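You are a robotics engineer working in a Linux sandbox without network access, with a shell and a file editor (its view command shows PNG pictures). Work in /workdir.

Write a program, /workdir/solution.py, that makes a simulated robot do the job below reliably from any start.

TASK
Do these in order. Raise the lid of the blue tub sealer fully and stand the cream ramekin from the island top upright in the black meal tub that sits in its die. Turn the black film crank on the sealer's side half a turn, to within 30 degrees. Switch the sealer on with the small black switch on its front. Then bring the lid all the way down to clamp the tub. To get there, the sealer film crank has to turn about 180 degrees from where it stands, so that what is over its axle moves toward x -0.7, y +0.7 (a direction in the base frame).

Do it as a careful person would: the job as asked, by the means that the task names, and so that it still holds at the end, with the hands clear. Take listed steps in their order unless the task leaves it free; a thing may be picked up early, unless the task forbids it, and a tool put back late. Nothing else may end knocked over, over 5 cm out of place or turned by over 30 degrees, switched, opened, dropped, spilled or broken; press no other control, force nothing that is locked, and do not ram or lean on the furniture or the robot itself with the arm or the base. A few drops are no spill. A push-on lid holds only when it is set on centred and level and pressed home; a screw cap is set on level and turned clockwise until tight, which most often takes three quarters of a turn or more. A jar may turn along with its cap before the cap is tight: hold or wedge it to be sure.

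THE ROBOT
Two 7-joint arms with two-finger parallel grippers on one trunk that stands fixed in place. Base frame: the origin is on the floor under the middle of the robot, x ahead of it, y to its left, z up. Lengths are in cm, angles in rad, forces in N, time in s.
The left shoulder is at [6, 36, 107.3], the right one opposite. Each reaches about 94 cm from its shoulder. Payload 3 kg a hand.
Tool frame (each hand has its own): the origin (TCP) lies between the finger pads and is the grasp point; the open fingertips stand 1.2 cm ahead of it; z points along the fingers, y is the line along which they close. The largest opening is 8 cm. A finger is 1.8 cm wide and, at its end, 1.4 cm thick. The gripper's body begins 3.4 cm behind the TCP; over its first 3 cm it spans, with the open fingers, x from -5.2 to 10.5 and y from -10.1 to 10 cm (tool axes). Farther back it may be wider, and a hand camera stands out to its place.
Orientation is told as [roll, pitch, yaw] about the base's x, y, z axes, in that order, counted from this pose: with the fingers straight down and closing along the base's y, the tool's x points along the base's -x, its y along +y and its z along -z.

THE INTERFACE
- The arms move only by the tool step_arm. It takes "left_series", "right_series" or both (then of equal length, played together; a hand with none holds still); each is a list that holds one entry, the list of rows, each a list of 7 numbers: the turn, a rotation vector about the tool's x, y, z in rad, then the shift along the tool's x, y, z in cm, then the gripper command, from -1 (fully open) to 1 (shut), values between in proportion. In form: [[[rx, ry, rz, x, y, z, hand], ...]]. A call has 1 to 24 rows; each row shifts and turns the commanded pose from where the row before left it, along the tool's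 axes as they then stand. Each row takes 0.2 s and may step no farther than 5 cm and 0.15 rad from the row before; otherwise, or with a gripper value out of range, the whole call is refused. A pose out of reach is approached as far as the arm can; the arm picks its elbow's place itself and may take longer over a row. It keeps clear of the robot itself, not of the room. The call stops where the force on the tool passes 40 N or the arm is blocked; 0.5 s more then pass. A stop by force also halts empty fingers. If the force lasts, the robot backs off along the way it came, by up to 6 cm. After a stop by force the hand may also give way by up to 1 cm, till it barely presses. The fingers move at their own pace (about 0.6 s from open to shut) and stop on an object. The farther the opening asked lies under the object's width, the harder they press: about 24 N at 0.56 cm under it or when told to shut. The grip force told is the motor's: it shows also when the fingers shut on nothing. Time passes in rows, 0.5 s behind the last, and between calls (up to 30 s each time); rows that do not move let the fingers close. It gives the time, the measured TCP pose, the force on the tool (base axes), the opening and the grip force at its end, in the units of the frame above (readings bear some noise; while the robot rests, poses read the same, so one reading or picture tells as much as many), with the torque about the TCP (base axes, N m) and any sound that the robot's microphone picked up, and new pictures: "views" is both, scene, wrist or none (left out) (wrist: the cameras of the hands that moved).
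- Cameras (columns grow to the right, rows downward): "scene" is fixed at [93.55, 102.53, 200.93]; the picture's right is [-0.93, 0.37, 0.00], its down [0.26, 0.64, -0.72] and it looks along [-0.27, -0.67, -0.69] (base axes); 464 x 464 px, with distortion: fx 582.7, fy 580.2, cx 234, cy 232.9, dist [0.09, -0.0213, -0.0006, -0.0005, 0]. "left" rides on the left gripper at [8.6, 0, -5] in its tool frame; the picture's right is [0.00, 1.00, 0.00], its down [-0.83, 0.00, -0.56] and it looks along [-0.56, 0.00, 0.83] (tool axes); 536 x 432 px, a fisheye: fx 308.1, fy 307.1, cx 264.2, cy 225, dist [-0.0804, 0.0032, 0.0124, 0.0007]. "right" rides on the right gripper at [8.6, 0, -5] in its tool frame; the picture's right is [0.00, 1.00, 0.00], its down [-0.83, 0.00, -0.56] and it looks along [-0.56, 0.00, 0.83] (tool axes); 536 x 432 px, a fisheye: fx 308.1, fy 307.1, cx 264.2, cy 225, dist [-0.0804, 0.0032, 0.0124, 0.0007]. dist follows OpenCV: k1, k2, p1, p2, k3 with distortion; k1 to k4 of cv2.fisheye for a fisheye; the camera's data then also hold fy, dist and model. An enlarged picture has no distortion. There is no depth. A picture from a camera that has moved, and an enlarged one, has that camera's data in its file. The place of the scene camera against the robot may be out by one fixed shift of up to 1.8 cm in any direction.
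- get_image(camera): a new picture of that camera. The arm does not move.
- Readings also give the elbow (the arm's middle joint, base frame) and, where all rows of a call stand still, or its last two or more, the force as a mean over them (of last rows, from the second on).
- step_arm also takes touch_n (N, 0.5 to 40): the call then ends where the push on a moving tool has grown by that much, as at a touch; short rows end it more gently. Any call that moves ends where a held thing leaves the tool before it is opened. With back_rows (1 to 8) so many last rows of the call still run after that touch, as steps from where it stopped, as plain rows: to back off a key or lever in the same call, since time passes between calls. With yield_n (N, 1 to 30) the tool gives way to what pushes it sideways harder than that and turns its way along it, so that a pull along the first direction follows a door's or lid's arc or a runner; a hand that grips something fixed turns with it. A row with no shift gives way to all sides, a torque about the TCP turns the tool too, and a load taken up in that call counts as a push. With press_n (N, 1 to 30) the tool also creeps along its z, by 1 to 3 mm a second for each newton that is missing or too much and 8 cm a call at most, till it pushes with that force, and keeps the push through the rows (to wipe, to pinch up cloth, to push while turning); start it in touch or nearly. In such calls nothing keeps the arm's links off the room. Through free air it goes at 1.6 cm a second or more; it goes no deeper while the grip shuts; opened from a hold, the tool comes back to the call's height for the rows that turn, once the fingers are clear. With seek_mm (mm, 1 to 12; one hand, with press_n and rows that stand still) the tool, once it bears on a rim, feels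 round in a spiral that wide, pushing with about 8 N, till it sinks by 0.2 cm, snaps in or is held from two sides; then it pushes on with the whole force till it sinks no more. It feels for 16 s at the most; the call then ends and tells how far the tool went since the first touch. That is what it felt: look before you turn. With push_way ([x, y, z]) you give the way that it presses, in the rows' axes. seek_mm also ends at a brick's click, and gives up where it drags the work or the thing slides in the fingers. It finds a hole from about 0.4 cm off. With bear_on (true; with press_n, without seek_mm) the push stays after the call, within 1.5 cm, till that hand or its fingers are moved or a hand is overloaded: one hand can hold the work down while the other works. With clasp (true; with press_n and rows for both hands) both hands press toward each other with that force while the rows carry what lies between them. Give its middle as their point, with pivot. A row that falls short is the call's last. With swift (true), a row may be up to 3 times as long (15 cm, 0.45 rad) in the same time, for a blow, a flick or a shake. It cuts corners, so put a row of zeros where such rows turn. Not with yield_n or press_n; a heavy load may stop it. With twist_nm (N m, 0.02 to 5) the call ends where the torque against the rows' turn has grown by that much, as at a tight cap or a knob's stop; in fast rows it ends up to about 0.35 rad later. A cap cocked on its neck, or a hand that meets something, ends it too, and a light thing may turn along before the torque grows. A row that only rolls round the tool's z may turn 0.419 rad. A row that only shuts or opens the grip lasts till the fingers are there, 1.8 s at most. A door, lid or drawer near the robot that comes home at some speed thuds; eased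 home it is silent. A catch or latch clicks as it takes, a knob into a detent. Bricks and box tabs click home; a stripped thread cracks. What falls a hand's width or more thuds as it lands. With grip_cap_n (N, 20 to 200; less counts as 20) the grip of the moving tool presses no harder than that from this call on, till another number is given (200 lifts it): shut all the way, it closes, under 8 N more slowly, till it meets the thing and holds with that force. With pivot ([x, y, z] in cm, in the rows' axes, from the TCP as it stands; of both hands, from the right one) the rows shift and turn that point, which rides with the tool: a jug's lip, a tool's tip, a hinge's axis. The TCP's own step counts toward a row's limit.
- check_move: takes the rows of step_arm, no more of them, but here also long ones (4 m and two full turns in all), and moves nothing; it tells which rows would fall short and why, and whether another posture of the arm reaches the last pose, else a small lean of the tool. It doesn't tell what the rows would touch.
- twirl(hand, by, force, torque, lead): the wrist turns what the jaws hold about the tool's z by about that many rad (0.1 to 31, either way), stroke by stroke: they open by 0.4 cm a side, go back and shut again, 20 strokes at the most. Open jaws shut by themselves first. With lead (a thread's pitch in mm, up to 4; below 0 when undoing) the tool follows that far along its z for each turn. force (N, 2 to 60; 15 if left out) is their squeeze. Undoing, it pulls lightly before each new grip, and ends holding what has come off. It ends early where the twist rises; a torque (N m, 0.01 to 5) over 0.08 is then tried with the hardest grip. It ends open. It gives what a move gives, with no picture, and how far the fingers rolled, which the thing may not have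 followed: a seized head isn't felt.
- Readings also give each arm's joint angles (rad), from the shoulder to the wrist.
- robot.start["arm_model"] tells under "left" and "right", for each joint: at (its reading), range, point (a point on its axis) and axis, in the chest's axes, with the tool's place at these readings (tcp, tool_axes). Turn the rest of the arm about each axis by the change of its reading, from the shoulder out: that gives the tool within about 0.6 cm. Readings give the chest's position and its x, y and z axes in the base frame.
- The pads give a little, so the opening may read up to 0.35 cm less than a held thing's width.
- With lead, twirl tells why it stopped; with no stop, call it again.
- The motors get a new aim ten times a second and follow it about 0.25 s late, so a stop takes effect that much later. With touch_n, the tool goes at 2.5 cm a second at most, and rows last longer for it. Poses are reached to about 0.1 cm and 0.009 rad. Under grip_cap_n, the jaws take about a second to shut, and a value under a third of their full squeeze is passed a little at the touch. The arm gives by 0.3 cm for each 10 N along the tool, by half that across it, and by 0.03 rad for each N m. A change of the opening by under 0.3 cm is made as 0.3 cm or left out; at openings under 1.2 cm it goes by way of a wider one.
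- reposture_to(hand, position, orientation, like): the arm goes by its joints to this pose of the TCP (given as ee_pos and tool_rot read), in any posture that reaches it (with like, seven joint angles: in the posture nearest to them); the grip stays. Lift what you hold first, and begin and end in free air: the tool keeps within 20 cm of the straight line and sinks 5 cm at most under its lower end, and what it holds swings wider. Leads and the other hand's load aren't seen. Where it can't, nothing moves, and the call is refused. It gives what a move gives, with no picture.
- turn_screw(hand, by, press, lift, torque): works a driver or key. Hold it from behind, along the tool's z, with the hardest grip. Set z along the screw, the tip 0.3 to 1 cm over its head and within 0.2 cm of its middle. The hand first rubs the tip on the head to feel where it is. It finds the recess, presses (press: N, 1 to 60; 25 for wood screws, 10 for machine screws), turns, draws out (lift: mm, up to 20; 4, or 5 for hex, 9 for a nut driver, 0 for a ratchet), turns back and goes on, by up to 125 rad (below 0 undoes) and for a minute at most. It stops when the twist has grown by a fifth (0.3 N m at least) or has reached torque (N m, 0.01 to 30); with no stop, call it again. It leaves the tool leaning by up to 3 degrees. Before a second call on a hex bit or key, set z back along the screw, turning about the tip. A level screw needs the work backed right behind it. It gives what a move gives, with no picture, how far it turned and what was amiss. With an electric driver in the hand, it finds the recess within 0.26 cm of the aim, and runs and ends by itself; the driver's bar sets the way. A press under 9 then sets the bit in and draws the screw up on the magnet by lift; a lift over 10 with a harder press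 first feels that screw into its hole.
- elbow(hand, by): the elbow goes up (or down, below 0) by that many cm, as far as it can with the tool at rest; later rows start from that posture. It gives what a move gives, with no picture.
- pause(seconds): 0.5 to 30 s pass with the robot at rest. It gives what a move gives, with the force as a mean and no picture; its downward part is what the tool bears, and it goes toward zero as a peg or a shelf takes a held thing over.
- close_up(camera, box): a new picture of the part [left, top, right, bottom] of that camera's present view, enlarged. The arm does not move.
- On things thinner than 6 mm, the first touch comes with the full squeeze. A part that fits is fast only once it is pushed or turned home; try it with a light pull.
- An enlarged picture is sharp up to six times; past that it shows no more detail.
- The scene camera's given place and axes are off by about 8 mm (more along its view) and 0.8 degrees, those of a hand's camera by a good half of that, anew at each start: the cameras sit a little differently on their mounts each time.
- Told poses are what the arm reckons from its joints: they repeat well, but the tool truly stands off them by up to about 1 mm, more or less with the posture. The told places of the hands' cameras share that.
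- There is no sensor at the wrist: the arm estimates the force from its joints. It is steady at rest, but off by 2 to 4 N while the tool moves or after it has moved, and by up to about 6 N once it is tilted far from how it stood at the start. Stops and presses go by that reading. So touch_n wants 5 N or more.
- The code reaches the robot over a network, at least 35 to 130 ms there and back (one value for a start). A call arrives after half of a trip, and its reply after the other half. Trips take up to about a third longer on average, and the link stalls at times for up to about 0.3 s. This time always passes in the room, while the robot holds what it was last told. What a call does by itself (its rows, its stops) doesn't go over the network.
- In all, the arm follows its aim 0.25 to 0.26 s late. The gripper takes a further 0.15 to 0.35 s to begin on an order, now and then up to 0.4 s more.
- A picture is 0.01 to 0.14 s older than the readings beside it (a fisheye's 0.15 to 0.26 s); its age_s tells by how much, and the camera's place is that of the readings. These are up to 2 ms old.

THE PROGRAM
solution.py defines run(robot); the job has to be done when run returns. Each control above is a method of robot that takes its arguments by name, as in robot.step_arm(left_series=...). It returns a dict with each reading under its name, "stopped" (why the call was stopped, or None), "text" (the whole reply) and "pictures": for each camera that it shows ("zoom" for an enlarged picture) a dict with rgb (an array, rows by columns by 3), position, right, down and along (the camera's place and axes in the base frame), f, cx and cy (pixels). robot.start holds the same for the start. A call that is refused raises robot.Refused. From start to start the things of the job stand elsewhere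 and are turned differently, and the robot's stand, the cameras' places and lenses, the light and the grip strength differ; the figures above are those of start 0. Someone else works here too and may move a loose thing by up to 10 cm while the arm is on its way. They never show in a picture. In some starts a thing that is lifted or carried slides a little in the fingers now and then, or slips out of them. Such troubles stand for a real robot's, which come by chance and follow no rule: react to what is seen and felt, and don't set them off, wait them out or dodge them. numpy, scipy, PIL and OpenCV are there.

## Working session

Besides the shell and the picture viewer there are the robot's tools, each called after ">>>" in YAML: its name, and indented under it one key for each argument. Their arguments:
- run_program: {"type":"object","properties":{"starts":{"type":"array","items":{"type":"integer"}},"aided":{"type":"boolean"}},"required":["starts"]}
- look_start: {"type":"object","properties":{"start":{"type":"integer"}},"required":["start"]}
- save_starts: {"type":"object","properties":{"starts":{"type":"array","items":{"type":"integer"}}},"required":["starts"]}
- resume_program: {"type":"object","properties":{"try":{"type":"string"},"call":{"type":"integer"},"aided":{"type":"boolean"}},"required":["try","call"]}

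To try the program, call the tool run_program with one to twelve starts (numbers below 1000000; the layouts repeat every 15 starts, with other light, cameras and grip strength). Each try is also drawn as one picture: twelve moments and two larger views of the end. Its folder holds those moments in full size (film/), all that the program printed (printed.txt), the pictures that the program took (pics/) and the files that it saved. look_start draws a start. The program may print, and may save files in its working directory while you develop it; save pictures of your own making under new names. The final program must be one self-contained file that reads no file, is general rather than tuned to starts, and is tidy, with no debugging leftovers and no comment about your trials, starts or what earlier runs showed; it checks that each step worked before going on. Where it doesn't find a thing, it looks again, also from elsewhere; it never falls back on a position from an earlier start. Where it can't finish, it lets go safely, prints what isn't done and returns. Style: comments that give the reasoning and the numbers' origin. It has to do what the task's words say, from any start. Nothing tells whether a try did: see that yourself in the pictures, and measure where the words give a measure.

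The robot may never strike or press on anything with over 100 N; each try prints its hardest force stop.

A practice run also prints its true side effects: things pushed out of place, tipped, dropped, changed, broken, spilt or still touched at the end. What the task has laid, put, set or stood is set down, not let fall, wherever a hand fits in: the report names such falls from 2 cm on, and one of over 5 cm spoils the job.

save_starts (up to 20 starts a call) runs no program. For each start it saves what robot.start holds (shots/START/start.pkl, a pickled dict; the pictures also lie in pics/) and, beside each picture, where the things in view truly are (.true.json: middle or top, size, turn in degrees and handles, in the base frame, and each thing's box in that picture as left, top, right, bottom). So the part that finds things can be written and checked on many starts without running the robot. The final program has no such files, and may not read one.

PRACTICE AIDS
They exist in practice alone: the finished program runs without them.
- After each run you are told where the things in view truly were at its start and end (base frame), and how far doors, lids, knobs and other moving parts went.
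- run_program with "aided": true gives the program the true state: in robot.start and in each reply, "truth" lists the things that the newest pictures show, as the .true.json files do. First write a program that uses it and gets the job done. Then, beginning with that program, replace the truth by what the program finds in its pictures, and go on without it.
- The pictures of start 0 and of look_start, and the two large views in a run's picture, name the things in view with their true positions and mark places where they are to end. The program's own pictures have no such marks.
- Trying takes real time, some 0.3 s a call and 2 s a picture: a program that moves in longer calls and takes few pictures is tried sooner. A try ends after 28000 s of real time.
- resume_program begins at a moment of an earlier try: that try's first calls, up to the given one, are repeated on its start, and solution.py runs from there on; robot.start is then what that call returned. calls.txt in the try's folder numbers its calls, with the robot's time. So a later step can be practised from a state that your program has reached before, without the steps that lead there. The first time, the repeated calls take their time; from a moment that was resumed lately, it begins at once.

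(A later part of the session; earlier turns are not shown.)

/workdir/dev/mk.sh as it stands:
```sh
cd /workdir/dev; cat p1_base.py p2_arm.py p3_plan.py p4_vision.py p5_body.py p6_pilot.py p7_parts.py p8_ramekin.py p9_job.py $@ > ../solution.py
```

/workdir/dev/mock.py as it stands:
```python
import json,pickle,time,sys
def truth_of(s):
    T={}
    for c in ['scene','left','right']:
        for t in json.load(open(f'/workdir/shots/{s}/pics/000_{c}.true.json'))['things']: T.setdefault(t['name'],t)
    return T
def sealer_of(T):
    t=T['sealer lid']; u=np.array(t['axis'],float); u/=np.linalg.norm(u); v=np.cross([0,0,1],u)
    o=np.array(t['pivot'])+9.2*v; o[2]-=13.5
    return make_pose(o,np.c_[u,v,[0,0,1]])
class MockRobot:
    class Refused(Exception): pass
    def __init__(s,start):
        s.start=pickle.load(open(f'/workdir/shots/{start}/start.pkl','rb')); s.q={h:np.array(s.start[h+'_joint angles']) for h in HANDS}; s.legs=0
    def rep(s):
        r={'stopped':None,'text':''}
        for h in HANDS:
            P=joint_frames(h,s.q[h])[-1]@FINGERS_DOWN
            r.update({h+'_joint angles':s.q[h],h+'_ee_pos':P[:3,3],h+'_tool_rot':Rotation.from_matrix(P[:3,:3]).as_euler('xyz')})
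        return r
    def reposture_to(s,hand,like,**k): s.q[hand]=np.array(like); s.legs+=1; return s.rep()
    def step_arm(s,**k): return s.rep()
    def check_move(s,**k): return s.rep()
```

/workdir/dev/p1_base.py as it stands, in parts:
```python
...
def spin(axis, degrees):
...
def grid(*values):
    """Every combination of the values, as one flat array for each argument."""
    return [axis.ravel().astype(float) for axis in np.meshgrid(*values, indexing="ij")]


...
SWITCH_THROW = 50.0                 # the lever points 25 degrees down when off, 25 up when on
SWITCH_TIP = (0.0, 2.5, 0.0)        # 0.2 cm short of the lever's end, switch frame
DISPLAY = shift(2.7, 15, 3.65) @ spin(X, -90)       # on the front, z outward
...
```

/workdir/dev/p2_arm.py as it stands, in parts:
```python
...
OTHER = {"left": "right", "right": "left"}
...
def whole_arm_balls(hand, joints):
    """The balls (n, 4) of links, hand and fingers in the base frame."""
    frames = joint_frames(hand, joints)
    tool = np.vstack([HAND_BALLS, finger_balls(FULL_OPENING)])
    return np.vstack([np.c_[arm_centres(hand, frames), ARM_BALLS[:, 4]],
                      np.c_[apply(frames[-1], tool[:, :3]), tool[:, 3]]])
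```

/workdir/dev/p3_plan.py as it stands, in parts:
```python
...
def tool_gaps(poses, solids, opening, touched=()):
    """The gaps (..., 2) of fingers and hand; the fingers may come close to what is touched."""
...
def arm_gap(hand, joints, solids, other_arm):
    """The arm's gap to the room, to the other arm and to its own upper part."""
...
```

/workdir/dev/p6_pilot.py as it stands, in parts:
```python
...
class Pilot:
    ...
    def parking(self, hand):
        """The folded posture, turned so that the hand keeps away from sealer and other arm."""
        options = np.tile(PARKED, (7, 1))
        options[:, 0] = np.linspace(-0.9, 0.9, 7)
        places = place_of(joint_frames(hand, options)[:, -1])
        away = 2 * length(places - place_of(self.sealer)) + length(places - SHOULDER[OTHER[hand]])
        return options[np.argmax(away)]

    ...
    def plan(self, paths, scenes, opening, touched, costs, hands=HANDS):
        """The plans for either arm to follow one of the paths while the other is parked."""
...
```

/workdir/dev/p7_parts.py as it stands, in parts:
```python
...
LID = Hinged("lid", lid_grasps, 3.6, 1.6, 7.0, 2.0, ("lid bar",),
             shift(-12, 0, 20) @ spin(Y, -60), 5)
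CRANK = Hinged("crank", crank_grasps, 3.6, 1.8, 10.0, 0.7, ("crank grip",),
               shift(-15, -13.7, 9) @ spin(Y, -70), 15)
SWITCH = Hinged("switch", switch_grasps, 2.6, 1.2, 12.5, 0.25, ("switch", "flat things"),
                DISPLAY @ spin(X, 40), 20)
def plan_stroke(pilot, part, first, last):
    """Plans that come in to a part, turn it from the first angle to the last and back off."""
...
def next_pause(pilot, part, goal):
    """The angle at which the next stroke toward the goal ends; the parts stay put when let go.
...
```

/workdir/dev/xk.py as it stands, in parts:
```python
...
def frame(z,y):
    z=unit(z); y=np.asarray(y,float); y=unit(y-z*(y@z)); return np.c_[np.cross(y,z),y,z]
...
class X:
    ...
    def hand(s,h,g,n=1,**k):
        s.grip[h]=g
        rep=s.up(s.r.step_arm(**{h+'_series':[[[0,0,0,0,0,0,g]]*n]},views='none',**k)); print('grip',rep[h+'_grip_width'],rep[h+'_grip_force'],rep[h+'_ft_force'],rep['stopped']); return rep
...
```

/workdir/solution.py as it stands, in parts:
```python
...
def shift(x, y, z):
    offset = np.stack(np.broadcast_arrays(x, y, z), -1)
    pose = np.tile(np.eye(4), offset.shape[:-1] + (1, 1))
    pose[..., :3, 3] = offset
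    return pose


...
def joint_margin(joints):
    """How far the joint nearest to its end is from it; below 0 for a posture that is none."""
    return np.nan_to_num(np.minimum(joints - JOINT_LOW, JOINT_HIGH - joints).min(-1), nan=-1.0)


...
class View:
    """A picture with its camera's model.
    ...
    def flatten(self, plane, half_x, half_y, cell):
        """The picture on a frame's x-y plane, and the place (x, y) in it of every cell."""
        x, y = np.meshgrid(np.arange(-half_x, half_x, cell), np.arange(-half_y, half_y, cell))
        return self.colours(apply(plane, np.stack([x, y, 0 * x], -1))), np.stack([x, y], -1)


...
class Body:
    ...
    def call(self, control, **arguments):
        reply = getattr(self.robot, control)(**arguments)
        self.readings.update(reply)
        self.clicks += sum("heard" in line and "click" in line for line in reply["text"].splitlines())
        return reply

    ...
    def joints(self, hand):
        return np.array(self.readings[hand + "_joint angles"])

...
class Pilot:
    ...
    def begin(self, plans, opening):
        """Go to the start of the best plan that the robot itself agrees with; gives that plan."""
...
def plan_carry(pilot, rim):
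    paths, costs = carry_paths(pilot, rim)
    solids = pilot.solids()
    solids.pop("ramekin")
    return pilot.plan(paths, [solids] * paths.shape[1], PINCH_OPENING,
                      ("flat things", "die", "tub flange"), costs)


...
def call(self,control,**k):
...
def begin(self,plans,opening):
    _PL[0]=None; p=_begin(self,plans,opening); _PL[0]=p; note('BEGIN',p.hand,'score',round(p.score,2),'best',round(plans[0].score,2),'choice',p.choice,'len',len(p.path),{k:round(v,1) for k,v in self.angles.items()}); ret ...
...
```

```bash
cd /workdir; sed -n '/STEP switch_on/,$p' runs/014_start7/log.txt | cut -c1-260 | head -40; echo; sed -n '/STEP load/,$p' runs/014_start13/log.txt | cut -c1-200 | head -20; grep -h "SEEN\|error\|cpu" runs/014_start{2,3,5,6}/log.txt | tr '\n' ';'
```

```text
STEP switch_on cpu 9
89 step l t 136.8 at [10.   19.12  9.87] F [ 1.1 -0.7  0.1] w 2.58  
BEGIN left score 2.44 best 2.44 choice 133 len 9 {'lid': (84.9), 'crank': (179.0), 'switch': 0.0}
90 step l t 140.4 at [10.04 17.61  3.62] F [2.4 1.3 0. ] w 2.58 i3 dq 0.05 gap 6.1 m 0.74 ["stopped in row 4 (left hand): the force on the tool changed by as much as was asked; the commanded pose now lies on the row's line"]
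91 step l t 141.1 at [10.04 17.61  3.62] F [2.3 1.4 0.2] w 2.58 i3 dq 0.05 gap 6.1 m 0.74 
92 step l t 142.5 at [10.02 19.31 10.34] F [ 2.8 -0.4 -1.2] w 2.58 i0 dq 0.06 gap 11.5 m 0.89 
93 pic left [(([0.1, 2.7, 8.9]), 0)] {'r lid': 85.0, 'crank': 180.1, 'witch': 0.0}
94 pic scene [(([0.1, 2.7, 8.9]), 0)] {'r lid': 85.0, 'crank': 180.1, 'witch': 0.0}
SEEN switch 0.0 felt 0.0 1
MISS the hand met something on its way to the switch
BEGIN left score 2.52 best 2.55 choice 133 len 9 {'lid': (84.9), 'crank': (179.0), 'switch': 0.0}
98 step l t 148.6 at [ 9.99 17.43  3.58] F [ 1.  -0.4  0.3] w 2.58 i3 dq 0.01 gap 5.9 m 0.76 ["stopped in row 4 (left hand): the force on the tool changed by as much as was asked; the commanded pose now lies on the row's line"]
99 step l t 149.3 at [10.   17.44  3.58] F [ 0.8 -0.6  0.5] w 2.58 i3 dq 0.01 gap 5.9 m 0.76 
100 step l t 150.7 at [ 9.98 19.15 10.32] F [ 0.8 -1.  -1.1] w 2.58 i0 dq 0.02 gap 11.5 m 0.83 
101 pic left [(([0.1, 2.7, 8.9]), 0)] {'r lid': 85.0, 'crank': 180.1, 'witch': 0.0}
102 pic scene [(([0.1, 2.7, 8.9]), 0)] {'r lid': 85.0, 'crank': 180.1, 'witch': 0.0}
SEEN switch 0.0 felt 0.0 1
MISS the hand met something on its way to the switch
BEGIN left score 2.47 best 2.56 choice 133 len 9 {'lid': (84.9), 'crank': (179.0), 'switch': 0.0}
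107 step l t 158.2 at [10.01 17.49  3.61] F [ 3.1 -1.1  1.8] w 2.58 i3 dq 0.09 gap 5.9 m 0.46 ["stopped in row 4 (left hand): the force on the tool changed by as much as was asked; the commanded pose now lies on the row's line"]
108 step l t 158.9 at [10.01 17.5   3.62] F [ 1.8 -1.3  1.2] w 2.58 i3 dq 0.10 gap 6.0 m 0.46 
109 step l t 160.3 at [10.02 19.19 10.38] F [-0.1 -1.8  1.8] w 2.58 i0 dq 0.13 gap 11.4 m 0.55 
110 pic left [(([0.1, 2.7, 8.9]), 0)] {'r lid': 85.0, 'crank': 180.1, 'witch': 0.0}
111 pic scene [(([0.1, 2.7, 8.9]), 0)] {'r lid': 85.0, 'crank': 180.1, 'witch': 0.0}
SEEN switch 0.0 felt 0.0 1
MISS the hand met something on its way to the switch
BEGIN left score 2.42 best 2.54 choice 133 len 9 {'lid': (84.9), 'crank': (179.0), 'switch': 0.0}
115 step l t 168.1 at [ 9.97 17.54  3.53] F [1.3 0.3 0.5] w 2.6 i3 dq 0.00 gap 5.9 m 1.11 ["stopped in row 4 (left hand): the force on the tool changed by as much as was asked; the commanded pose now lies on the row's line"]
116 step l t 168.9 at [ 9.97 17.54  3.54] F [ 1.4  0.7 -0.2] w 2.58 i3 dq 0.01 gap 5.9 m 1.10 
117 step l t 170.3 at [ 9.96 19.19 10.3 ] F [ 1.1  0.7 -0.8] w 2.58 i0 dq 0.03 gap 11.6 m 1.10 
118 pic left [(([0.1, 2.7, 8.9]), 0)] {'r lid': 85.0, 'crank': 180.1, 'witch': 0.6}
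119 pic scene [(([0.1, 2.7, 8.9]), 0)] {'r lid': 85.0, 'crank': 180.1, 'witch': 0.6}
SEEN switch 0.0 felt 0.0 1
MISS the hand met something on its way to the switch
BEGIN left score 2.49 best 2.56 choice 133 len 9 {'lid': (84.9), 'crank': (179.0), 'switch': 0.0}
123 step l t 177.3 at [10.06 17.46  3.57] F [ 1.5 -0.8  0.6] w 2.58 i3 dq 0.01 gap 6.0 m 1.06 ["stopped in row 4 (left hand): the force on the tool changed by as much as was asked; the commanded pose now lies on the row's line"]
124 step l t 178.1 at [10.07 17.47  3.56] F [ 1.6 -0.9  0.1] w 2.58 i3 dq 0.01 gap 6.0 m 1.06 
125 step l t 179.4 at [ 9.98 19.2  10.37] F [ 1.2 -1.2 -1.2] w 2.58 i0 dq 0.02 gap 11.5 m 1.06 
126 pic left [(([0.1, 2.7, 8.9]), 0)] {'r lid': 85.0, 'crank': 180.1, 'witch': 0.6}
127 pic scene [(([0.1, 2.7, 8.9]), 0)] {'r lid': 85.0, 'crank': 180.1, 'witch': 0.6}

STEP load_ramekin cpu 6
34 step r t 51.9 at [ 0.05 31.61 36.35] F [-0.8 -0.9 -0.3] w 8.0  
BEGIN right score 2.81 best 2.81 choice 150 len 1 {'lid': (85.3), 'crank': 0.0, 'switch': 0.0}
35 pic right [(([-15.6,  28.7,   2.1]), 0)] {'r lid': 85.0, 'crank': -0.0, 'witch': -0.0}
rims 26 [(0.88, ([-15.9,  29. ,   4. ])), (0.32, ([-9. , 25.1,  4. ]))]
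rims 5 []
MISS found no clear way for either arm
BEGIN right score 2.99 best 2.99 choice 0 len 1 {'lid': (85.3), 'crank': 0.0, 'switch': 0.0}
38 pic right [(([-15.6,  28.7,   2.1]), 0)] {'r lid': 85.0, 'crank': -0.0, 'witch': -0.0}
rims 26 [(0.89, ([-15.8,  29. ,   4. ])), (0.32, ([-8.9, 25.1,  4. ]))]
rims 5 [(0.42, ([-4.9,  5.4, 10.9])), (0.27, ([ 1.5,  0.1, 10.9]))]
MISS found no clear way for either arm
BEGIN right score 2.99 best 2.99 choice 0 len 1 {'lid': (85.3), 'crank': 0.0, 'switch': 0.0}
41 pic right [(([-15.6,  28.7,   2.1]), 0)] {'r lid': 85.0, 'crank': -0.0, 'witch': -0.0}
rims 26 [(0.89, ([-15.8,  29. ,   4. ])), (0.34, ([-8.5, 25.1,  4. ]))]
rims 5 [(0.43, ([-4.7,  5.6, 10.9])), (0.24, ([-4.7,  0.1, 10.9]))]
MISS found no clear way for either arm
BEGIN right score 2.99 best 2.99 choice 0 len 1 {'lid': (85.3), 'crank': 0.0, 'switch': 0.0}
44 pic right [(([-15.6,  28.7,   2.1]), 0)] {'r lid': 85.0, 'crank': -0.0, 'witch': -0.0}
rims 26 [(0.9, ([-15.8,  29. ,   4. ])), (0.32, ([-8.5, 25. ,  4. ]))]
STEP locate_sealer cpu 0;sealer error [-0.07  0.14 -0.08  0.34];STEP raise_lid cpu 5;SEEN lid 43.0 felt 42.9 2;SEEN lid 85.0 felt 85.6 2;STEP load_ramekin cpu 7;STEP wind_film cpu 7;SEEN crank 188.0 felt 181.3 1;STEP switch_on cpu 9;SEEN switch 50.0 felt 52.1 1;STEP clamp_lid cpu 10;SEEN lid 1.0 felt 0.1 2;STEP clear_hands cpu 10;STEP locate_sealer cpu 0;sealer error [-0.09  0.19  0.02 -0.09];STEP raise_lid cpu 5;SEEN lid 85.0 felt 85.5 2;STEP load_ramekin cpu 6;STEP wind_film cpu 7;SEEN crank 88.0 felt 92.0 1;SEEN crank 180.0 felt 181.3 1;STEP switch_on cpu 12;SEEN switch 50.0 felt 55.8 1;STEP clamp_lid cpu 14;SEEN lid 0.0 felt 0.1 2;STEP clear_hands cpu 15;STEP locate_sealer cpu 0;sealer error [ 0.15  0.01 -0.18 -0.08];STEP raise_lid cpu 4;SEEN lid 42.0 felt 42.9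 2;SEEN lid 85.0 felt 85.6 2;STEP load_ramekin cpu 6;STEP wind_film cpu 7;SEEN crank 184.0 felt 182.3 1;STEP switch_on cpu 9;SEEN switch 50.0 felt 49.2 1;STEP clamp_lid cpu 9;SEEN lid 44.0 felt 44.6 2;SEEN lid 0.0 felt 0.3 2;STEP clear_hands cpu 11;STEP locate_sealer cpu 0;sealer error [-0.02  0.13  0.1   0.25];STEP raise_lid cpu 4;SEEN lid 42.0 felt 42.7 2;SEEN lid 85.0 felt 85.3 2;STEP load_ramekin cpu 6;STEP wind_film cpu 7;SEEN crank 176.0 felt 177.0 1;STEP switch_on cpu 8;SEEN switch 50.0 felt 50.0 1;STEP clamp_lid cpu 9;SEEN lid 45.0 felt 44.3 2;SEEN lid 0.0 felt 0.1 2;STEP clear_hands cpu 11;
```

View /workdir/runs/014_start7/film.png

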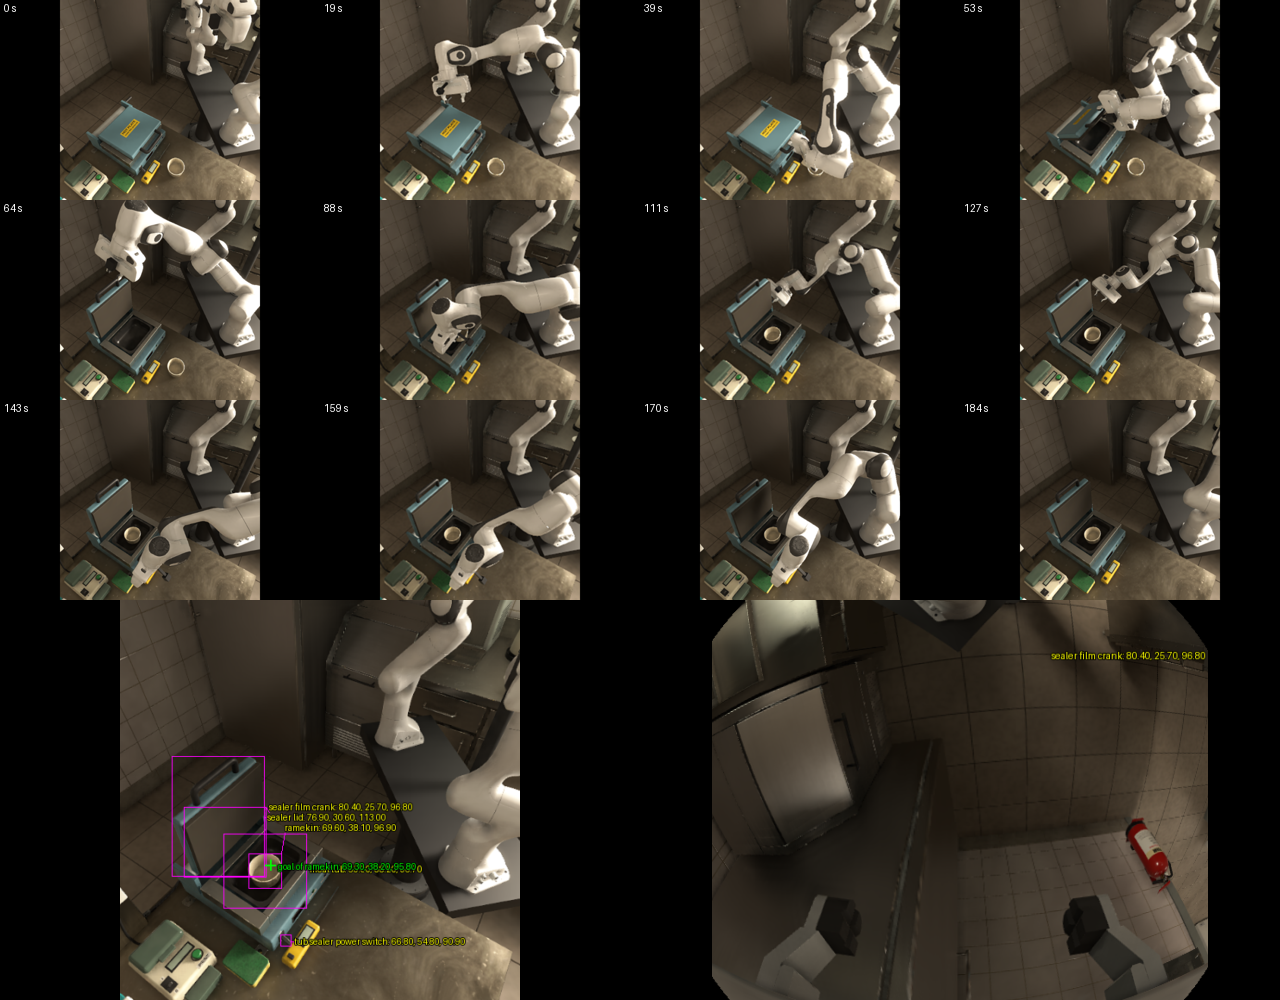

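```bash
cd /workdir && cat > dev/t_seen.py <<'E'
import sys,pickle,json,os,glob; sys.path.insert(0,'/workdir'); os.chdir('/tmp')
from solution import *
from PIL import Image
def load(f):
    S,ang,name,D=pickle.load(open(f,'rb')); V=[]
    for d in D:
        v=View.__new__(View); v.__dict__=d; v.rgb=v.rgb.astype(np.float32); V.append(v)
    return S,ang,name,V
def flat(v,P,hx,hy,cell):
    im=np.nan_to_num(v.flatten(P,hx,hy,cell)[0]).clip(0,255).astype(np.uint8).copy(); H,W=im.shape[:2]
    for x in range(-int(hx),int(hx)+1): cv2.line(im,(int((x+hx)/cell),H//2-3),(int((x+hx)/cell),H//2+3+8*(x%5==0)),(255,0,0))
    for y in range(-int(hy),int(hy)+1): cv2.line(im,(W//2-3,int((y+hy)/cell)),(W//2+3+8*(y%5==0),int((y+hy)/cell)),(255,0,0))
    return im
E
cd dev; python3 - <<'E'
from t_seen import *
S,ang,name,V=load('/workdir/runs/014_start7/seen093.pkl')
a=cv2.resize(V[0].rgb.astype(np.uint8),(893,720)); b=flat(V[0],S@shift(10,18,2.2),12,9,0.025)
Image.fromarray(np.hstack([a,b])).save('/workdir/pics/m.png')
E
```

```text
Traceback (most recent call last):
  File "<stdin>", line 2, in <module>
  File "/workdir/dev/t_seen.py", line 5, in load
    S,ang,name,D=pickle.load(open(f,'rb')); V=[]
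                             ~~~~^^^^^^^^
FileNotFoundError: [Errno 2] No such file or directory: '/workdir/runs/014_start7/seen093.pkl'
```

View /workdir/pics/m.png

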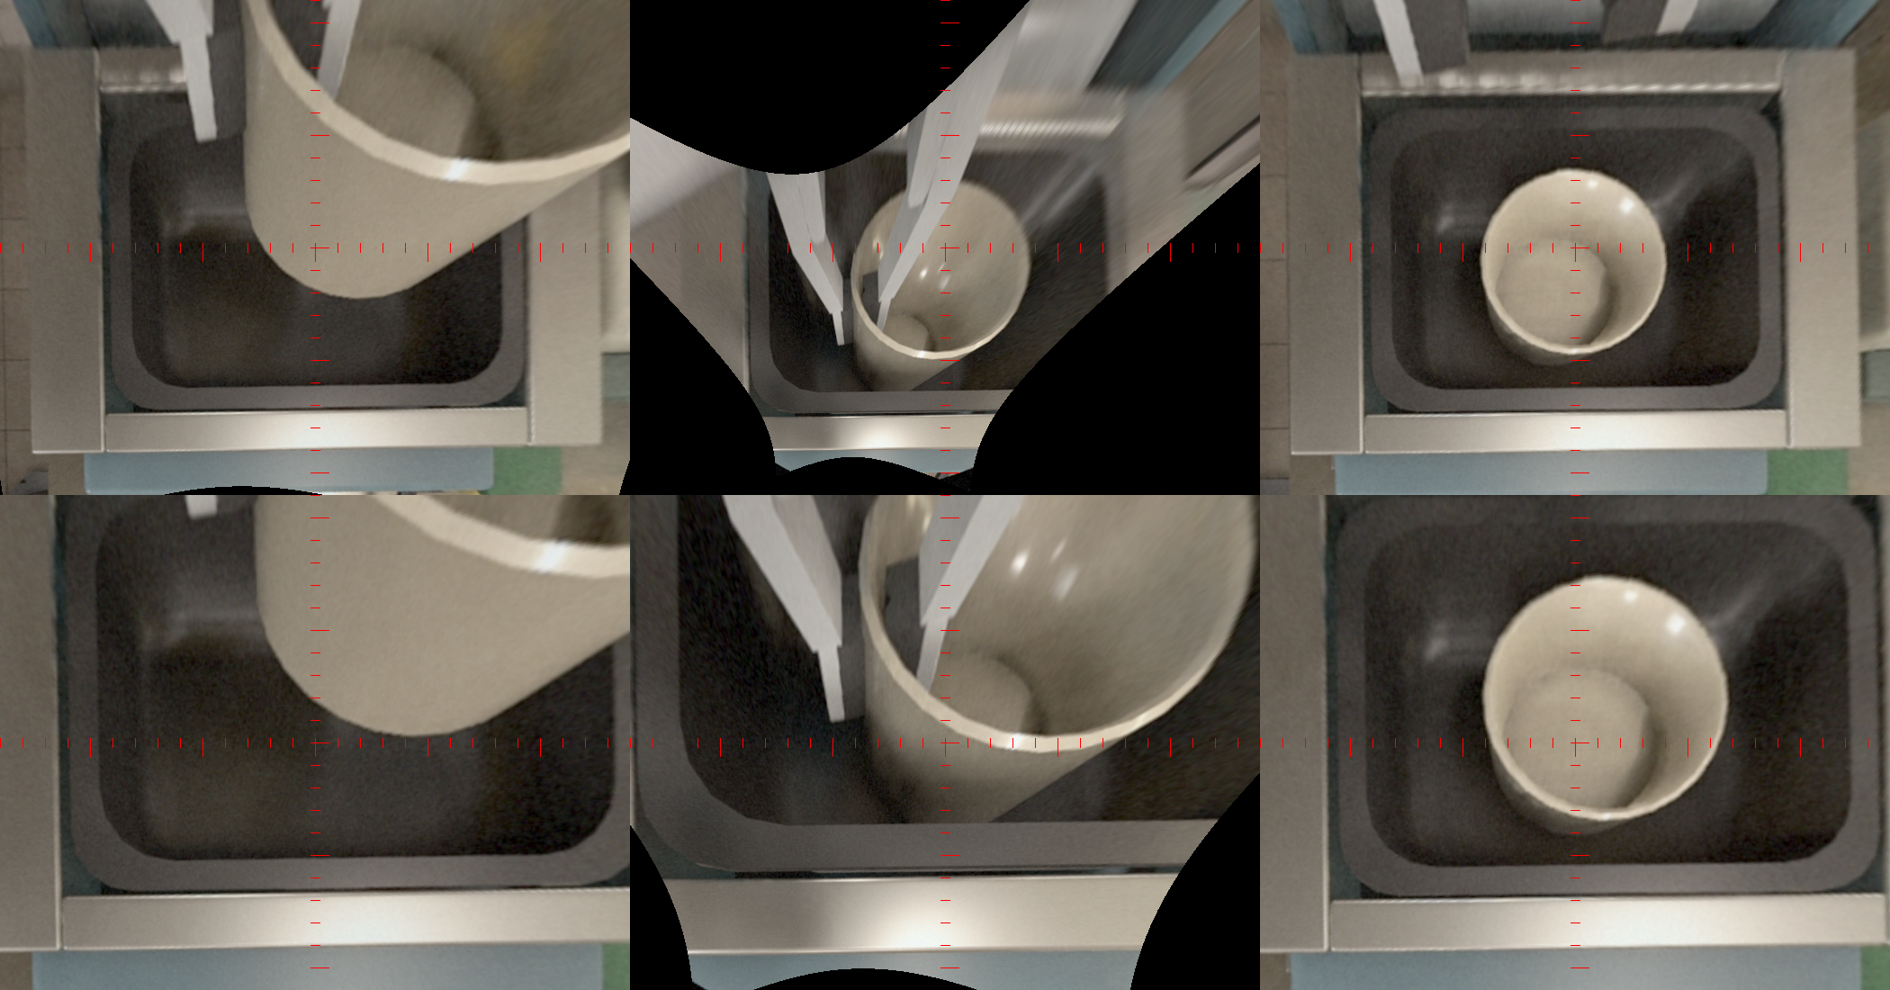

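```bash
cd /workdir/dev; ls ../runs/014_start7/*.pkl; python3 - <<'E'
from t_seen import *
S,ang,name,V=load('/workdir/runs/014_start7/seen094.pkl')
a=cv2.resize(V[0].rgb.astype(np.uint8),(893,720)); b=flat(V[0],S@shift(10,18,2.2),12,9,0.025)
Image.fromarray(np.hstack([a,b])).save('/workdir/pics/m.png')
E
```

```text
../runs/014_start7/sealer.pkl
../runs/014_start7/seen033.pkl
../runs/014_start7/seen045.pkl
../runs/014_start7/seen083.pkl
../runs/014_start7/seen094.pkl
../runs/014_start7/seen102.pkl
../runs/014_start7/seen111.pkl
../runs/014_start7/seen119.pkl
../runs/014_start7/seen127.pkl
```

View /workdir/pics/m.png

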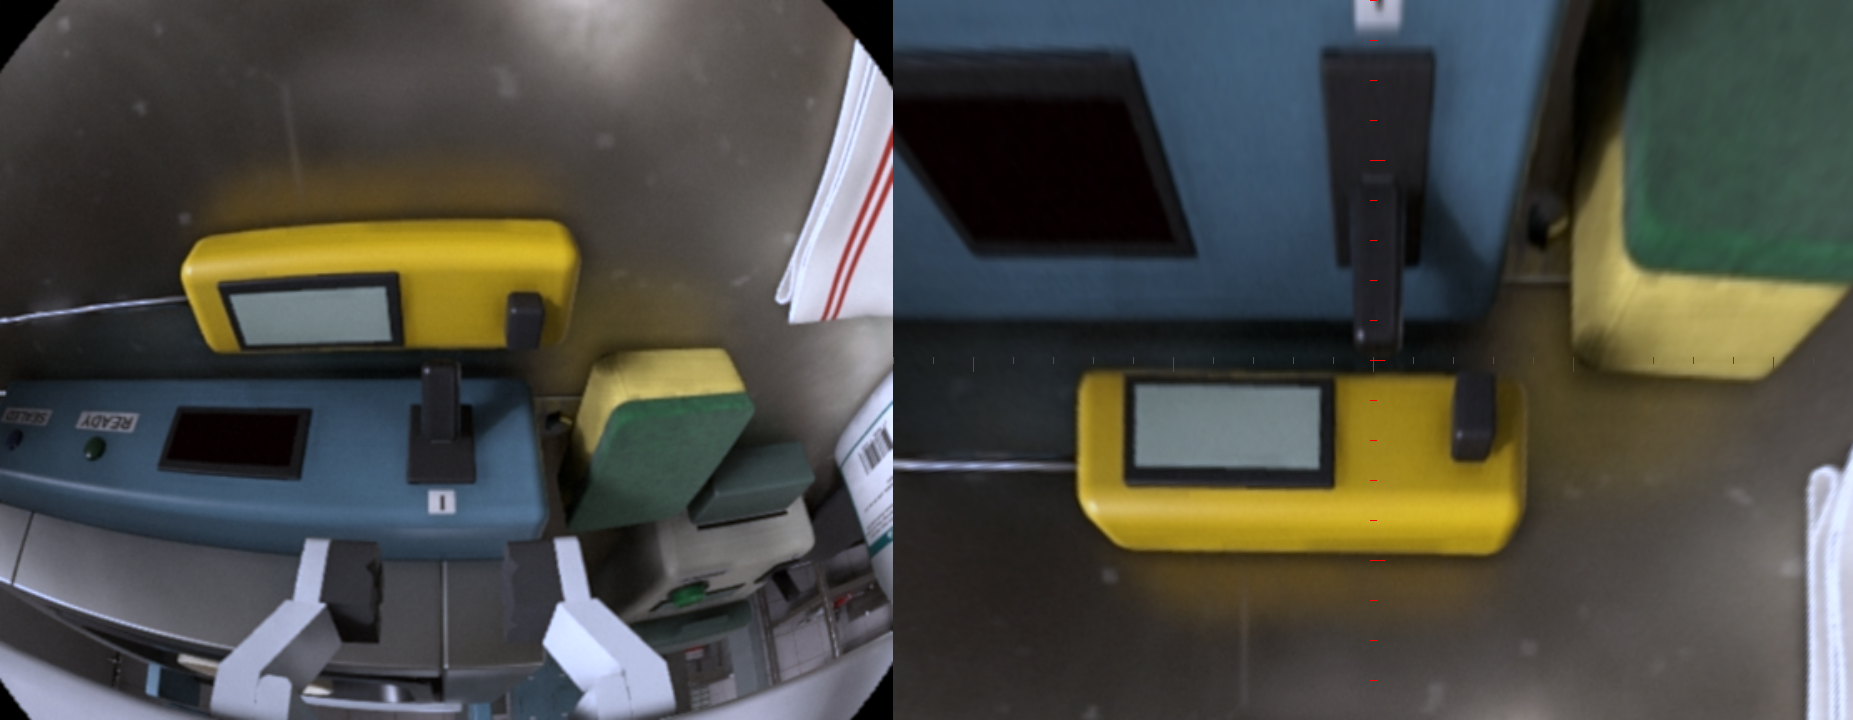

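```bash
cd /workdir && for s in 2 3 5 6; do sed -n '/STEP switch_on/,/STEP clamp/p' runs/014_start$s/log.txt | grep -v "pic\|SEEN\|STEP" | cut -c1-130 | tail -n +2; done; grep -c . runs/014_start2/calls.txt
```

```text
BEGIN left score 2.4 best 2.4 choice 133 len 9 {'lid': (85.6), 'crank': (181.3), 'switch': 0.0}
92 step l t 145.3 at [10.07 17.42  3.02] F [-1.8  0.5 -1.2] w 2.59 i2 dq 0.05 gap 5.6 m 0.62 
93 step l t 147.5 at [10.14 17.44  3.03] F [ 2.3  0.3 -0.3] w 1.18 i2 dq 0.05 gap 5.6 m 0.62 
94 step l t 149.3 at [10.16 17.54  3.28] F [ 10.3  -5.4 -13.7] w 1.18 i3 dq 0.06 gap 5.8 m 0.61 
95 step l t 151.1 at [10.15 17.67  4.36] F [  5.9   2.9 -11.4] w 1.22 i4 dq 0.06 gap 6.4 m 0.61 
96 step l t 151.8 at [10.15 17.62  4.58] F [  6.4   3.  -12.3] w 1.18 i5 dq 0.06 gap 6.6 m 0.60 
97 step l t 152.6 at [10.15 17.59  4.75] F [  3.3   2.8 -11.6] w 1.22 i5 dq 0.06 gap 6.6 m 0.60 
98 step l t 153.3 at [10.14 17.5   5.07] F [  3.9   3.9 -11.4] w 1.22 i6 dq 0.06 gap 6.7 m 0.60 
99 step l t 154.1 at [10.13 17.4   5.25] F [ 0.5  7.2 -9.4] w 1.18 i6 dq 0.06 gap 6.8 m 0.60 ['heard: click']
100 step l t 154.8 at [10.13 17.4   5.25] F [-2.   0.7  0.2] w 1.18 i6 dq 0.07 gap 6.8 m 0.59 
101 step l t 155.8 at [10.13 17.41  5.25] F [-2.2  0.5  0.5] w 2.59 i6 dq 0.07 gap 6.8 m 0.59 
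102 step l t 157.1 at [10.15 18.98 12.02] F [-1.1 -0.1 -0.7] w 2.59 i8 dq 0.08 gap 11.3 m 0.54 
BEGIN right score 1.82 best 1.82 choice 131 len 9 {'lid': (85.5), 'crank': (181.3), 'switch': 0.0}
106 step r t 167.1 at [ 9.97 17.43  3.03] F [-0.3 -0.3  0.5] w 2.58 i2 dq 0.19 gap 5.7 m 0.32 
107 step r t 169.0 at [10.01 17.42  3.05] F [5.  0.4 0.8] w 1.22 i2 dq 0.19 gap 5.7 m 0.33 
108 step r t 170.8 at [10.03 17.42  3.11] F [  5.2  -0.6 -14.4] w 1.2 i2 dq 0.19 gap 5.6 m 0.33 
109 step r t 172.6 at [10.03 17.55  3.86] F [  8.5   3.7 -20.3] w 1.22 i4 dq 0.20 gap 6.1 m 0.32 
110 step r t 173.4 at [10.01 17.52  4.12] F [  9.7   5.6 -20.4] w 1.23 i4 dq 0.20 gap 6.2 m 0.33 
111 step r t 174.2 at [ 9.99 17.27  5.16] F [ 5.8  2.4 -6.6] w 1.25 i6 dq 0.20 gap 6.7 m 0.33 
112 step r t 175.0 at [10.02 17.17  5.33] F [ 6.3  2.9 -7.4] w 1.22 i6 dq 0.20 gap 6.6 m 0.33 ['heard: click']
113 step r t 175.9 at [10.02 17.17  5.34] F [ 2.9  0.8 -0.8] w 1.22 i6 dq 0.20 gap 6.7 m 0.33 
114 step r t 177.1 at [10.01 17.28  5.33] F [-0.8 -0.6  0.5] w 2.62 i6 dq 0.20 gap 6.8 m 0.34 
115 step r t 178.5 at [ 9.41 18.91 12.09] F [ 0.7 -1.6  0.3] w 2.62 i8 dq 0.22 gap 12.9 m 0.23 
BEGIN left score 2.37 best 2.37 choice 133 len 9 {'lid': (85.6), 'crank': (182.3), 'switch': 0.0}
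88 step l t 141.5 at [ 9.95 17.41  3.07] F [-2.3 -0.6 -1.6] w 2.58 i2 dq 0.05 gap 5.6 m 0.59 
89 step l t 144.0 at [ 9.92 17.42  3.09] F [-1.4 -1.1 -1.2] w 1.19 i2 dq 0.05 gap 5.6 m 0.59 
90 step l t 145.8 at [ 9.92 17.55  3.36] F [  2.   -8.6 -17.1] w 1.19 i3 dq 0.05 gap 5.8 m 0.60 
91 step l t 147.5 at [ 9.92 17.6   4.75] F [ -1.8   4.7 -14.6] w 1.19 i5 dq 0.04 gap 6.6 m 0.59 
92 step l t 148.3 at [ 9.9  17.54  4.89] F [ -3.    5.2 -14.5] w 1.19 i5 dq 0.04 gap 6.7 m 0.60 
93 step l t 149.1 at [ 9.93 17.44  5.15] F [ -4.8   7.3 -11.1] w 1.19 i6 dq 0.04 gap 6.8 m 0.60 ['heard: click']
94 step l t 149.9 at [ 9.93 17.44  5.16] F [-2.1  0.6 -3.4] w 1.19 i6 dq 0.04 gap 6.7 m 0.60 
95 step l t 150.9 at [ 9.93 17.44  5.17] F [-2.3 -0.  -1.3] w 2.58 i6 dq 0.04 gap 6.7 m 0.60 
96 step l t 152.3 at [ 9.88 19.12 12.  ] F [-1.2 -0.8 -0.9] w 2.58 i8 dq 0.05 gap 11.6 m 0.66 
BEGIN left score 2.37 best 2.37 choice 133 len 9 {'lid': (85.3), 'crank': (177.0), 'switch': 0.0}
90 step l t 146.8 at [10.   17.3   2.96] F [-0.8  1.1 -0.1] w 2.58 i2 dq 0.05 gap 5.5 m 0.61 
91 step l t 149.1 at [10.06 17.31  3.  ] F [-1.1  1.3  0.1] w 1.18 i2 dq 0.05 gap 5.5 m 0.61 
92 step l t 150.9 at [10.09 17.46  3.41] F [  3.3  -5.2 -14.9] w 1.22 i3 dq 0.06 gap 5.8 m 0.63 
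93 step l t 152.8 at [10.06 17.4   4.92] F [-3.4  4.8 -7.2] w 1.22 i6 dq 0.06 gap 6.6 m 0.64 
94 step l t 153.6 at [10.1  17.32  5.15] F [-2.7  4.4 -7.6] w 1.18 i6 dq 0.06 gap 6.7 m 0.65 ['heard: click']
95 step l t 154.4 at [10.09 17.31  5.17] F [-3.9  5.3 -3.3] w 1.18 i6 dq 0.06 gap 6.6 m 0.65 
96 step l t 156.5 at [10.1  17.31  5.17] F [-0.9  0.8 -1.3] w 2.58 i6 dq 0.07 gap 6.7 m 0.65 
97 step l t 157.9 at [10.14 18.95 11.96] F [ 0.   0.7 -1.4] w 2.58 i8 dq 0.06 gap 11.4 m 0.70 
128
```

```bash
cd /workdir && python3 - <<'E'
p='/workdir/dev/p1_base.py'; s=open(p).read()
s=s.replace('''SWITCH_TIP = (0.0, 2.5, 0.0)        # 0.2 cm short of the lever's end, switch frame''','''# Switch frame.  The lever is 2.7 cm long; fingers here stay short of what may lie before its end.
SWITCH_HOLD = (0.0, 2.05, 0.0)''')
open(p,'w').write(s)
p='/workdir/dev/p7_parts.py'; s=open(p).read()
s=s.replace('SWITCH_TIP','SWITCH_HOLD')
open(p,'w').write(s)
E
cat > dev/t_plan.py <<'E'
import sys,os; sys.path.insert(0,'/workdir'); os.chdir('/tmp')
import solution; from solution import *
exec(open('/workdir/dev/mock.py').read())
def show(name,P,p,t0,extra=''):
    print(f' | {name} {p.hand[0]} {p.score:.2f} m{joint_margin(p.joints).min():.2f} {extra} l{P.body.robot.legs} {time.time()-t0:.0f}s',end='',flush=True); P.body.robot.legs=0
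def setup(s):
    T=truth_of(s); r=MockRobot(s); P=Pilot(Body(r)); P.sealer=sealer_of(T); P.doubt=0.0
    return P,np.array(T['ramekin']['centre'])+[0,0,2]
def swing(P,part,b):
    while P.angles[part.name]!=b:
        t0=time.time(); e=next_pause(P,part,b); a=P.angles[part.name]; p=P.begin(plan_stroke(P,part,a,e),part.opening)
        show(f'{part.name} {a:.0f}-{e:.0f}',P,p,t0,'c%.2f'%part.grasps(np.array([a,e]))[1][p.choice]); P.body.robot.q[p.hand]=p.joints[-1]; P.body.call('step_arm'); P.angles[part.name]=e
if __name__=='__main__':
  for s in sys.argv[1:]:
    P,rim=setup(s); print('\nL',s,end='')
    def carry_():
        t0=time.time(); p=P.begin(plan_carry(P,rim),2.4); show('carry',P,p,t0); P.body.robot.q[p.hand]=p.joints[-1]; P.body.call('step_arm'); P.loaded=True
    for f in (lambda:swing(P,LID,83),carry_,lambda:swing(P,CRANK,180),lambda:swing(P,SWITCH,50),lambda:swing(P,LID,3)):
        try: f()
        except Failure as e: print('   FAIL',e,end='')
  print()
E
sh dev/mk.sh; (python3 dev/t_plan.py 0 1 2 3 4 5 6 7 > /tmp/o1.txt &  python3 dev/t_plan.py 8 9 10 11 12 13 14 > /tmp/o2.txt; wait); cat /tmp/o1.txt /tmp/o2.txt
```

```text
L 0 | lid 3-43 l 2.53 m0.79 c0.03 l8 0s | lid 43-83 l 2.22 m0.36 c0.30 l3 0s | carry l 1.79 m0.50  l4 0s | crank 0-180 r 1.91 m0.36 c0.00 l6 0s | switch 0-50 l 2.53 m0.79 c0.00 l6 0s | lid 83-43 l 2.13 m0.44 c0.30 l3 0s | lid 43-3 l 2.59 m0.72 c0.03 l3 0s
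L 1 | lid 3-43 l 2.65 m0.77 c0.03 l5 1s | lid 43-83 l 2.52 m0.68 c0.15 l2 0s | carry l 1.75 m0.54  l2 0s | crank 0-180 l 2.17 m0.48 c0.06 l5 1s | switch 0-50 l 2.49 m0.57 c0.00 l4 0s | lid 83-3 l 1.92 m0.55 c0.09 l3 0s
L 2 | lid 3-43 l 2.66 m0.77 c0.03 l5 1s | lid 43-83 l 2.52 m0.68 c0.15 l2 0s | carry l 1.73 m0.65  l2 0s | crank 0-180 l 2.17 m0.48 c0.06 l5 1s | switch 0-50 l 2.49 m0.57 c0.00 l4 0s | lid 83-3 l 1.92 m0.55 c0.09 l3 0s
L 3 | lid 3-83 r 2.61 m0.68 c0.05 l5 0s | carry r 1.90 m0.59  l2 0s | crank 0-90 r 2.33 m0.34 c0.25 l3 1s | crank 90-180 r 2.10 m0.27 c0.25 l7 1s | switch 0-50 r 1.70 m0.25 c0.15 l6 2s | lid 83-3 r 2.60 m0.60 c0.05 l3 0s
L 4 | lid 3-83 r 2.64 m0.81 c0.03 l5 1s | carry r 1.75 m0.36  l4 0s | crank 0-45 r 2.04 m0.31 c0.75 l4 2s | crank 45-79 r 2.05 m0.27 c0.74 l1 1s | crank 79-129 r 1.62 m0.19 c0.54 l4 1s | crank 129-155 r 1.90 m0.22 c0.33 l1 1s | crank 155-180 r 1.80 m0.18 c0.45 l1 0s | switch 0-50 r 2.44 m0.74 c0.00 l8 1s | lid 83-3 r 2.64 m0.83 c0.00 l3 1s
L 5 | lid 3-43 l 2.58 m0.42 c0.03 l7 1s | lid 43-83 l 2.61 m0.48 c0.03 l1 0s | carry l 1.74 m0.39  l3 1s | crank 0-180 l 1.96 m0.39 c0.05 l6 1s | switch 0-50 l 2.46 m0.49 c0.00 l5 0s | lid 83-3 l 1.83 m0.27 c0.02 l4 0s
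L 6 | lid 3-43 l 2.58 m0.55 c0.03 l7 1s | lid 43-83 l 2.60 m0.48 c0.03 l1 0s | carry l 1.70 m0.35  l3 1s | crank 0-180 l 1.97 m0.39 c0.05 l4 1s | switch 0-50 l 2.46 m0.49 c0.00 l4 1s | lid 83-43 l 2.49 m0.33 c0.12 l3 1s | lid 43-3 l 2.66 m0.33 c0.03 l1 0s
L 7 | lid 3-43 l 2.60 m0.58 c0.03 l7 1s | lid 43-83 l 2.63 m0.50 c0.05 l2 0s | carry l 1.76 m0.76  l3 1s | crank 0-180 l 1.96 m0.25 c0.06 l6 0s | switch 0-50 l 2.53 m0.50 c0.00 l3 0s | lid 83-3 l 2.07 m0.37 c0.02 l3 0s

L 8 | lid 3-83 l 2.50 m0.43 c0.05 l5 0s | carry l 1.84 m0.43  l3 1s | crank 0-180 l 2.09 m0.34 c0.06 l6 1s | switch 0-50 l 2.43 m0.57 c0.00 l6 1s | lid 83-3 l 2.52 m0.46 c0.05 l3 0s
L 9 | lid 3-43 l 2.56 m0.67 c0.03 l7 1s | lid 43-83 l 2.45 m0.50 c0.15 l3 0s | carry l 1.32 m0.25  l4 0s | crank 0-180 r 1.86 m0.28 c0.00 l9 0s | switch 0-50 l 2.52 m1.12 c0.00 l6 0s | lid 83-43 l 2.39 m0.55 c0.12 l2 0s | lid 43-3 l 2.64 m0.38 c0.03 l2 0s
L 10 | lid 3-43 l 2.60 m0.35 c0.03 l6 1s | lid 43-83 l 2.61 m0.39 c0.05 l2 0s | carry l 1.78 m0.34  l3 1s | crank 0-180 l 1.98 m0.25 c0.06 l6 1s | switch 0-50 l 2.51 m0.85 c0.00 l3 1s | lid 83-43 l 2.55 m0.36 c0.03 l3 1s | lid 43-3 l 2.67 m0.42 c0.03 l2 0s
L 11 | lid 3-43 l 2.67 m0.77 c0.03 l4 1s | lid 43-83 l 2.52 m0.68 c0.15 l2 0s | carry l 1.73 m0.73  l2 0s | crank 0-180 l 2.17 m0.48 c0.06 l5 1s | switch 0-50 l 2.49 m0.57 c0.00 l4 0s | lid 83-3 l 1.92 m0.55 c0.09 l3 0s
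L 12 | lid 3-83 r 2.57 m0.36 c0.05 l5 0s | carry r 1.68 m0.32  l4 0s | crank 0-90 r 2.31 m0.35 c0.25 l4 2s | crank 90-180 r 1.99 m0.22 c0.25 l5 1s | switch 0-50 r 1.16 m0.20 c0.30 l5 1s | lid 83-3 r 2.57 m0.36 c0.05 l4 0s
L 13 | lid 3-83 r 2.11 m0.37 c0.50 l4 0s   FAIL found no clear way for either arm | crank 0-90 l 2.41 m0.39 c0.25 l5 3s | crank 90-180 l 2.00 m0.16 c0.06 l2 1s   FAIL neither arm reaches the switch | lid 83-3 r 2.08 m0.37 c0.50 l7 0s
L 14 | lid 3-43 l 2.52 m0.79 c0.03 l6 1s | lid 43-83 l 1.98 m0.40 c0.50 l3 0s | carry l 1.78 m0.49  l3 0s | crank 0-180 r 2.13 m0.31 c0.06 l6 0s | switch 0-50 l 2.52 m0.65 c0.00 l7 0s | lid 83-43 l 1.90 m0.42 c0.50 l4 1s | lid 43-3 l 2.49 m0.81 c0.03 l3 0s/workdir/solution.py:726: UserWarning: Gimbal lock detected. Setting third angle to zero since it is not possible to uniquely determine all angles.
  reply = getattr(self.robot, control)(**arguments)
/workdir/solution.py:726: UserWarning: Gimbal lock detected. Setting third angle to zero since it is not possible to uniquely determine all angles.
  reply = getattr(self.robot, control)(**arguments)
```

```bash
cd /workdir/dev && cat > t_13.py <<'E'
from t_plan import *
P,rim=setup(sys.argv[1]); P.angles['lid']=85.3
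solids=P.solids(); solids.pop('ramekin')
place,lean,flip,out=grid(range(0,360,15),range(-40,41,10),[0,180],[8])
hold=shift(0,3.75,2.9)@spin(X,-out)@spin(Y,180+lean)@spin(Z,flip)
paths=P.sealer@shift(0,3,6.9+np.array([7.3,4,0,4,10]))@(spin(Z,place)@hold)[:,None]
solution.LEAST_ROOM=0.0
pl=P.plan(paths,[solids]*5,2.6,("flat things","die","tub flange"),np.where(np.abs(np.sin(np.radians(place)))>0.65,0,np.inf))
seen=set()
for p in pl:
    if (p.hand,p.choice) in seen: continue
    seen.add((p.hand,p.choice))
    g=tool_gaps(p.path,solids,2.6,("flat things","die","tub flange")).min(0); a=arm_gap(p.hand,p.joints,solids,whole_arm_balls(OTHER[p.hand],P.parking(OTHER[p.hand])))
    print(p.hand,round(p.score,2),'place',place[p.choice],'lean',lean[p.choice],'flip',flip[p.choice],'gaps',np.round(g,2),np.round(a.min(),1),'m',round(joint_margin(p.joints).min(),2),np.round(p.joints[2],1))
    if len(seen)>14: break
E
python3 t_13.py 13; python3 t_13.py 1 | head -8
```

```text
left 1.08 place 75.0 lean 20.0 flip 180.0 gaps [2.25 0.31] 1.6 m 0.54 [-0.1  1.2  1.4  1.5 -0.8  1.5 -2.2]
left 1.05 place 60.0 lean 20.0 flip 180.0 gaps [2.25 0.31] 2.0 m 0.47 [-0.   1.3  1.5  1.3 -0.9  1.7 -2.4]
right 0.97 place 75.0 lean 20.0 flip 180.0 gaps [2.25 0.31] 0.6 m 0.48 [-1.4 -1.2  1.5  2.   1.1  1.9 -3.2]
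left 0.96 place 45.0 lean 20.0 flip 180.0 gaps [2.25 0.29] 1.5 m 0.34 [ 0.1  1.4  1.6  1.2 -1.1  1.9 -2.6]
left 0.95 place 45.0 lean 10.0 flip 0.0 gaps [2.23 0.87] 0.5 m 0.3 [-0.1  1.4  1.7  1.4 -1.2  1.8  0.6]
right 0.94 place 60.0 lean 10.0 flip 180.0 gaps [2.23 0.46] 0.5 m 0.47 [-1.3 -1.3  1.4  2.1  1.1  1.7 -2.9]
left 0.94 place 315.0 lean -20.0 flip 0.0 gaps [2.25 0.29] 0.5 m 0.6 [ 0.1  1.1  1.2  1.3 -0.6  1.4 -1.2]
right 0.93 place 90.0 lean 20.0 flip 180.0 gaps [2.25 0.36] 1.4 m 0.24 [-1.4 -1.3  1.4  2.   1.   1.9 -3.4]
left 0.84 place 300.0 lean -20.0 flip 0.0 gaps [2.25 0.31] 0.3 m 0.43 [ 0.1  1.1  1.2  1.2 -0.7  1.5 -1.4]
left 0.65 place 45.0 lean 10.0 flip 180.0 gaps [2.23 0.94] 0.0 m 0.55 [-0.1  1.2  1.4  1.4 -0.9  1.6 -2.6]
left 2.21 place 90.0 lean 0.0 flip 180.0 gaps [2.23 1.11] 3.0 m 0.95 [-0.3  0.8  1.   1.6 -0.8  1.1 -0.6]
left 1.99 place 315.0 lean -10.0 flip 0.0 gaps [2.23 0.94] 5.2 m 0.73 [ 0.2  0.6  0.2  1.4  0.1  1.  -0.4]
left 1.94 place 45.0 lean 10.0 flip 180.0 gaps [2.23 0.94] 5.7 m 0.41 [-0.6  1.3  1.5  1.6 -1.2  1.4 -1.4]
left 1.94 place 75.0 lean 0.0 flip 180.0 gaps [2.23 0.92] 4.5 m 0.89 [-0.4  0.8  1.1  1.7 -0.9  1.1 -0.9]
left 1.93 place 45.0 lean 0.0 flip 0.0 gaps [2.23 0.88] 2.6 m 0.98 [ 0.8  0.5 -0.4  1.7  0.3  0.9  1. ]
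left 1.93 place 45.0 lean 10.0 flip 0.0 gaps [2.23 0.87] 4.6 m 0.95 [0.4 0.5 0.  1.6 0.3 1.  1. ]
right 1.91 place 105.0 lean 10.0 flip 180.0 gaps [2.23 0.89] 2.7 m 0.49 [ 1.4  1.  -1.1  1.5  0.7  1.1  1.6]
left 1.91 place 105.0 lean 10.0 flip 180.0 gaps [2.23 0.89] 3.9 m 0.95 [-0.4  0.8  1.1  1.7 -0.8  0.9 -0.4]
```

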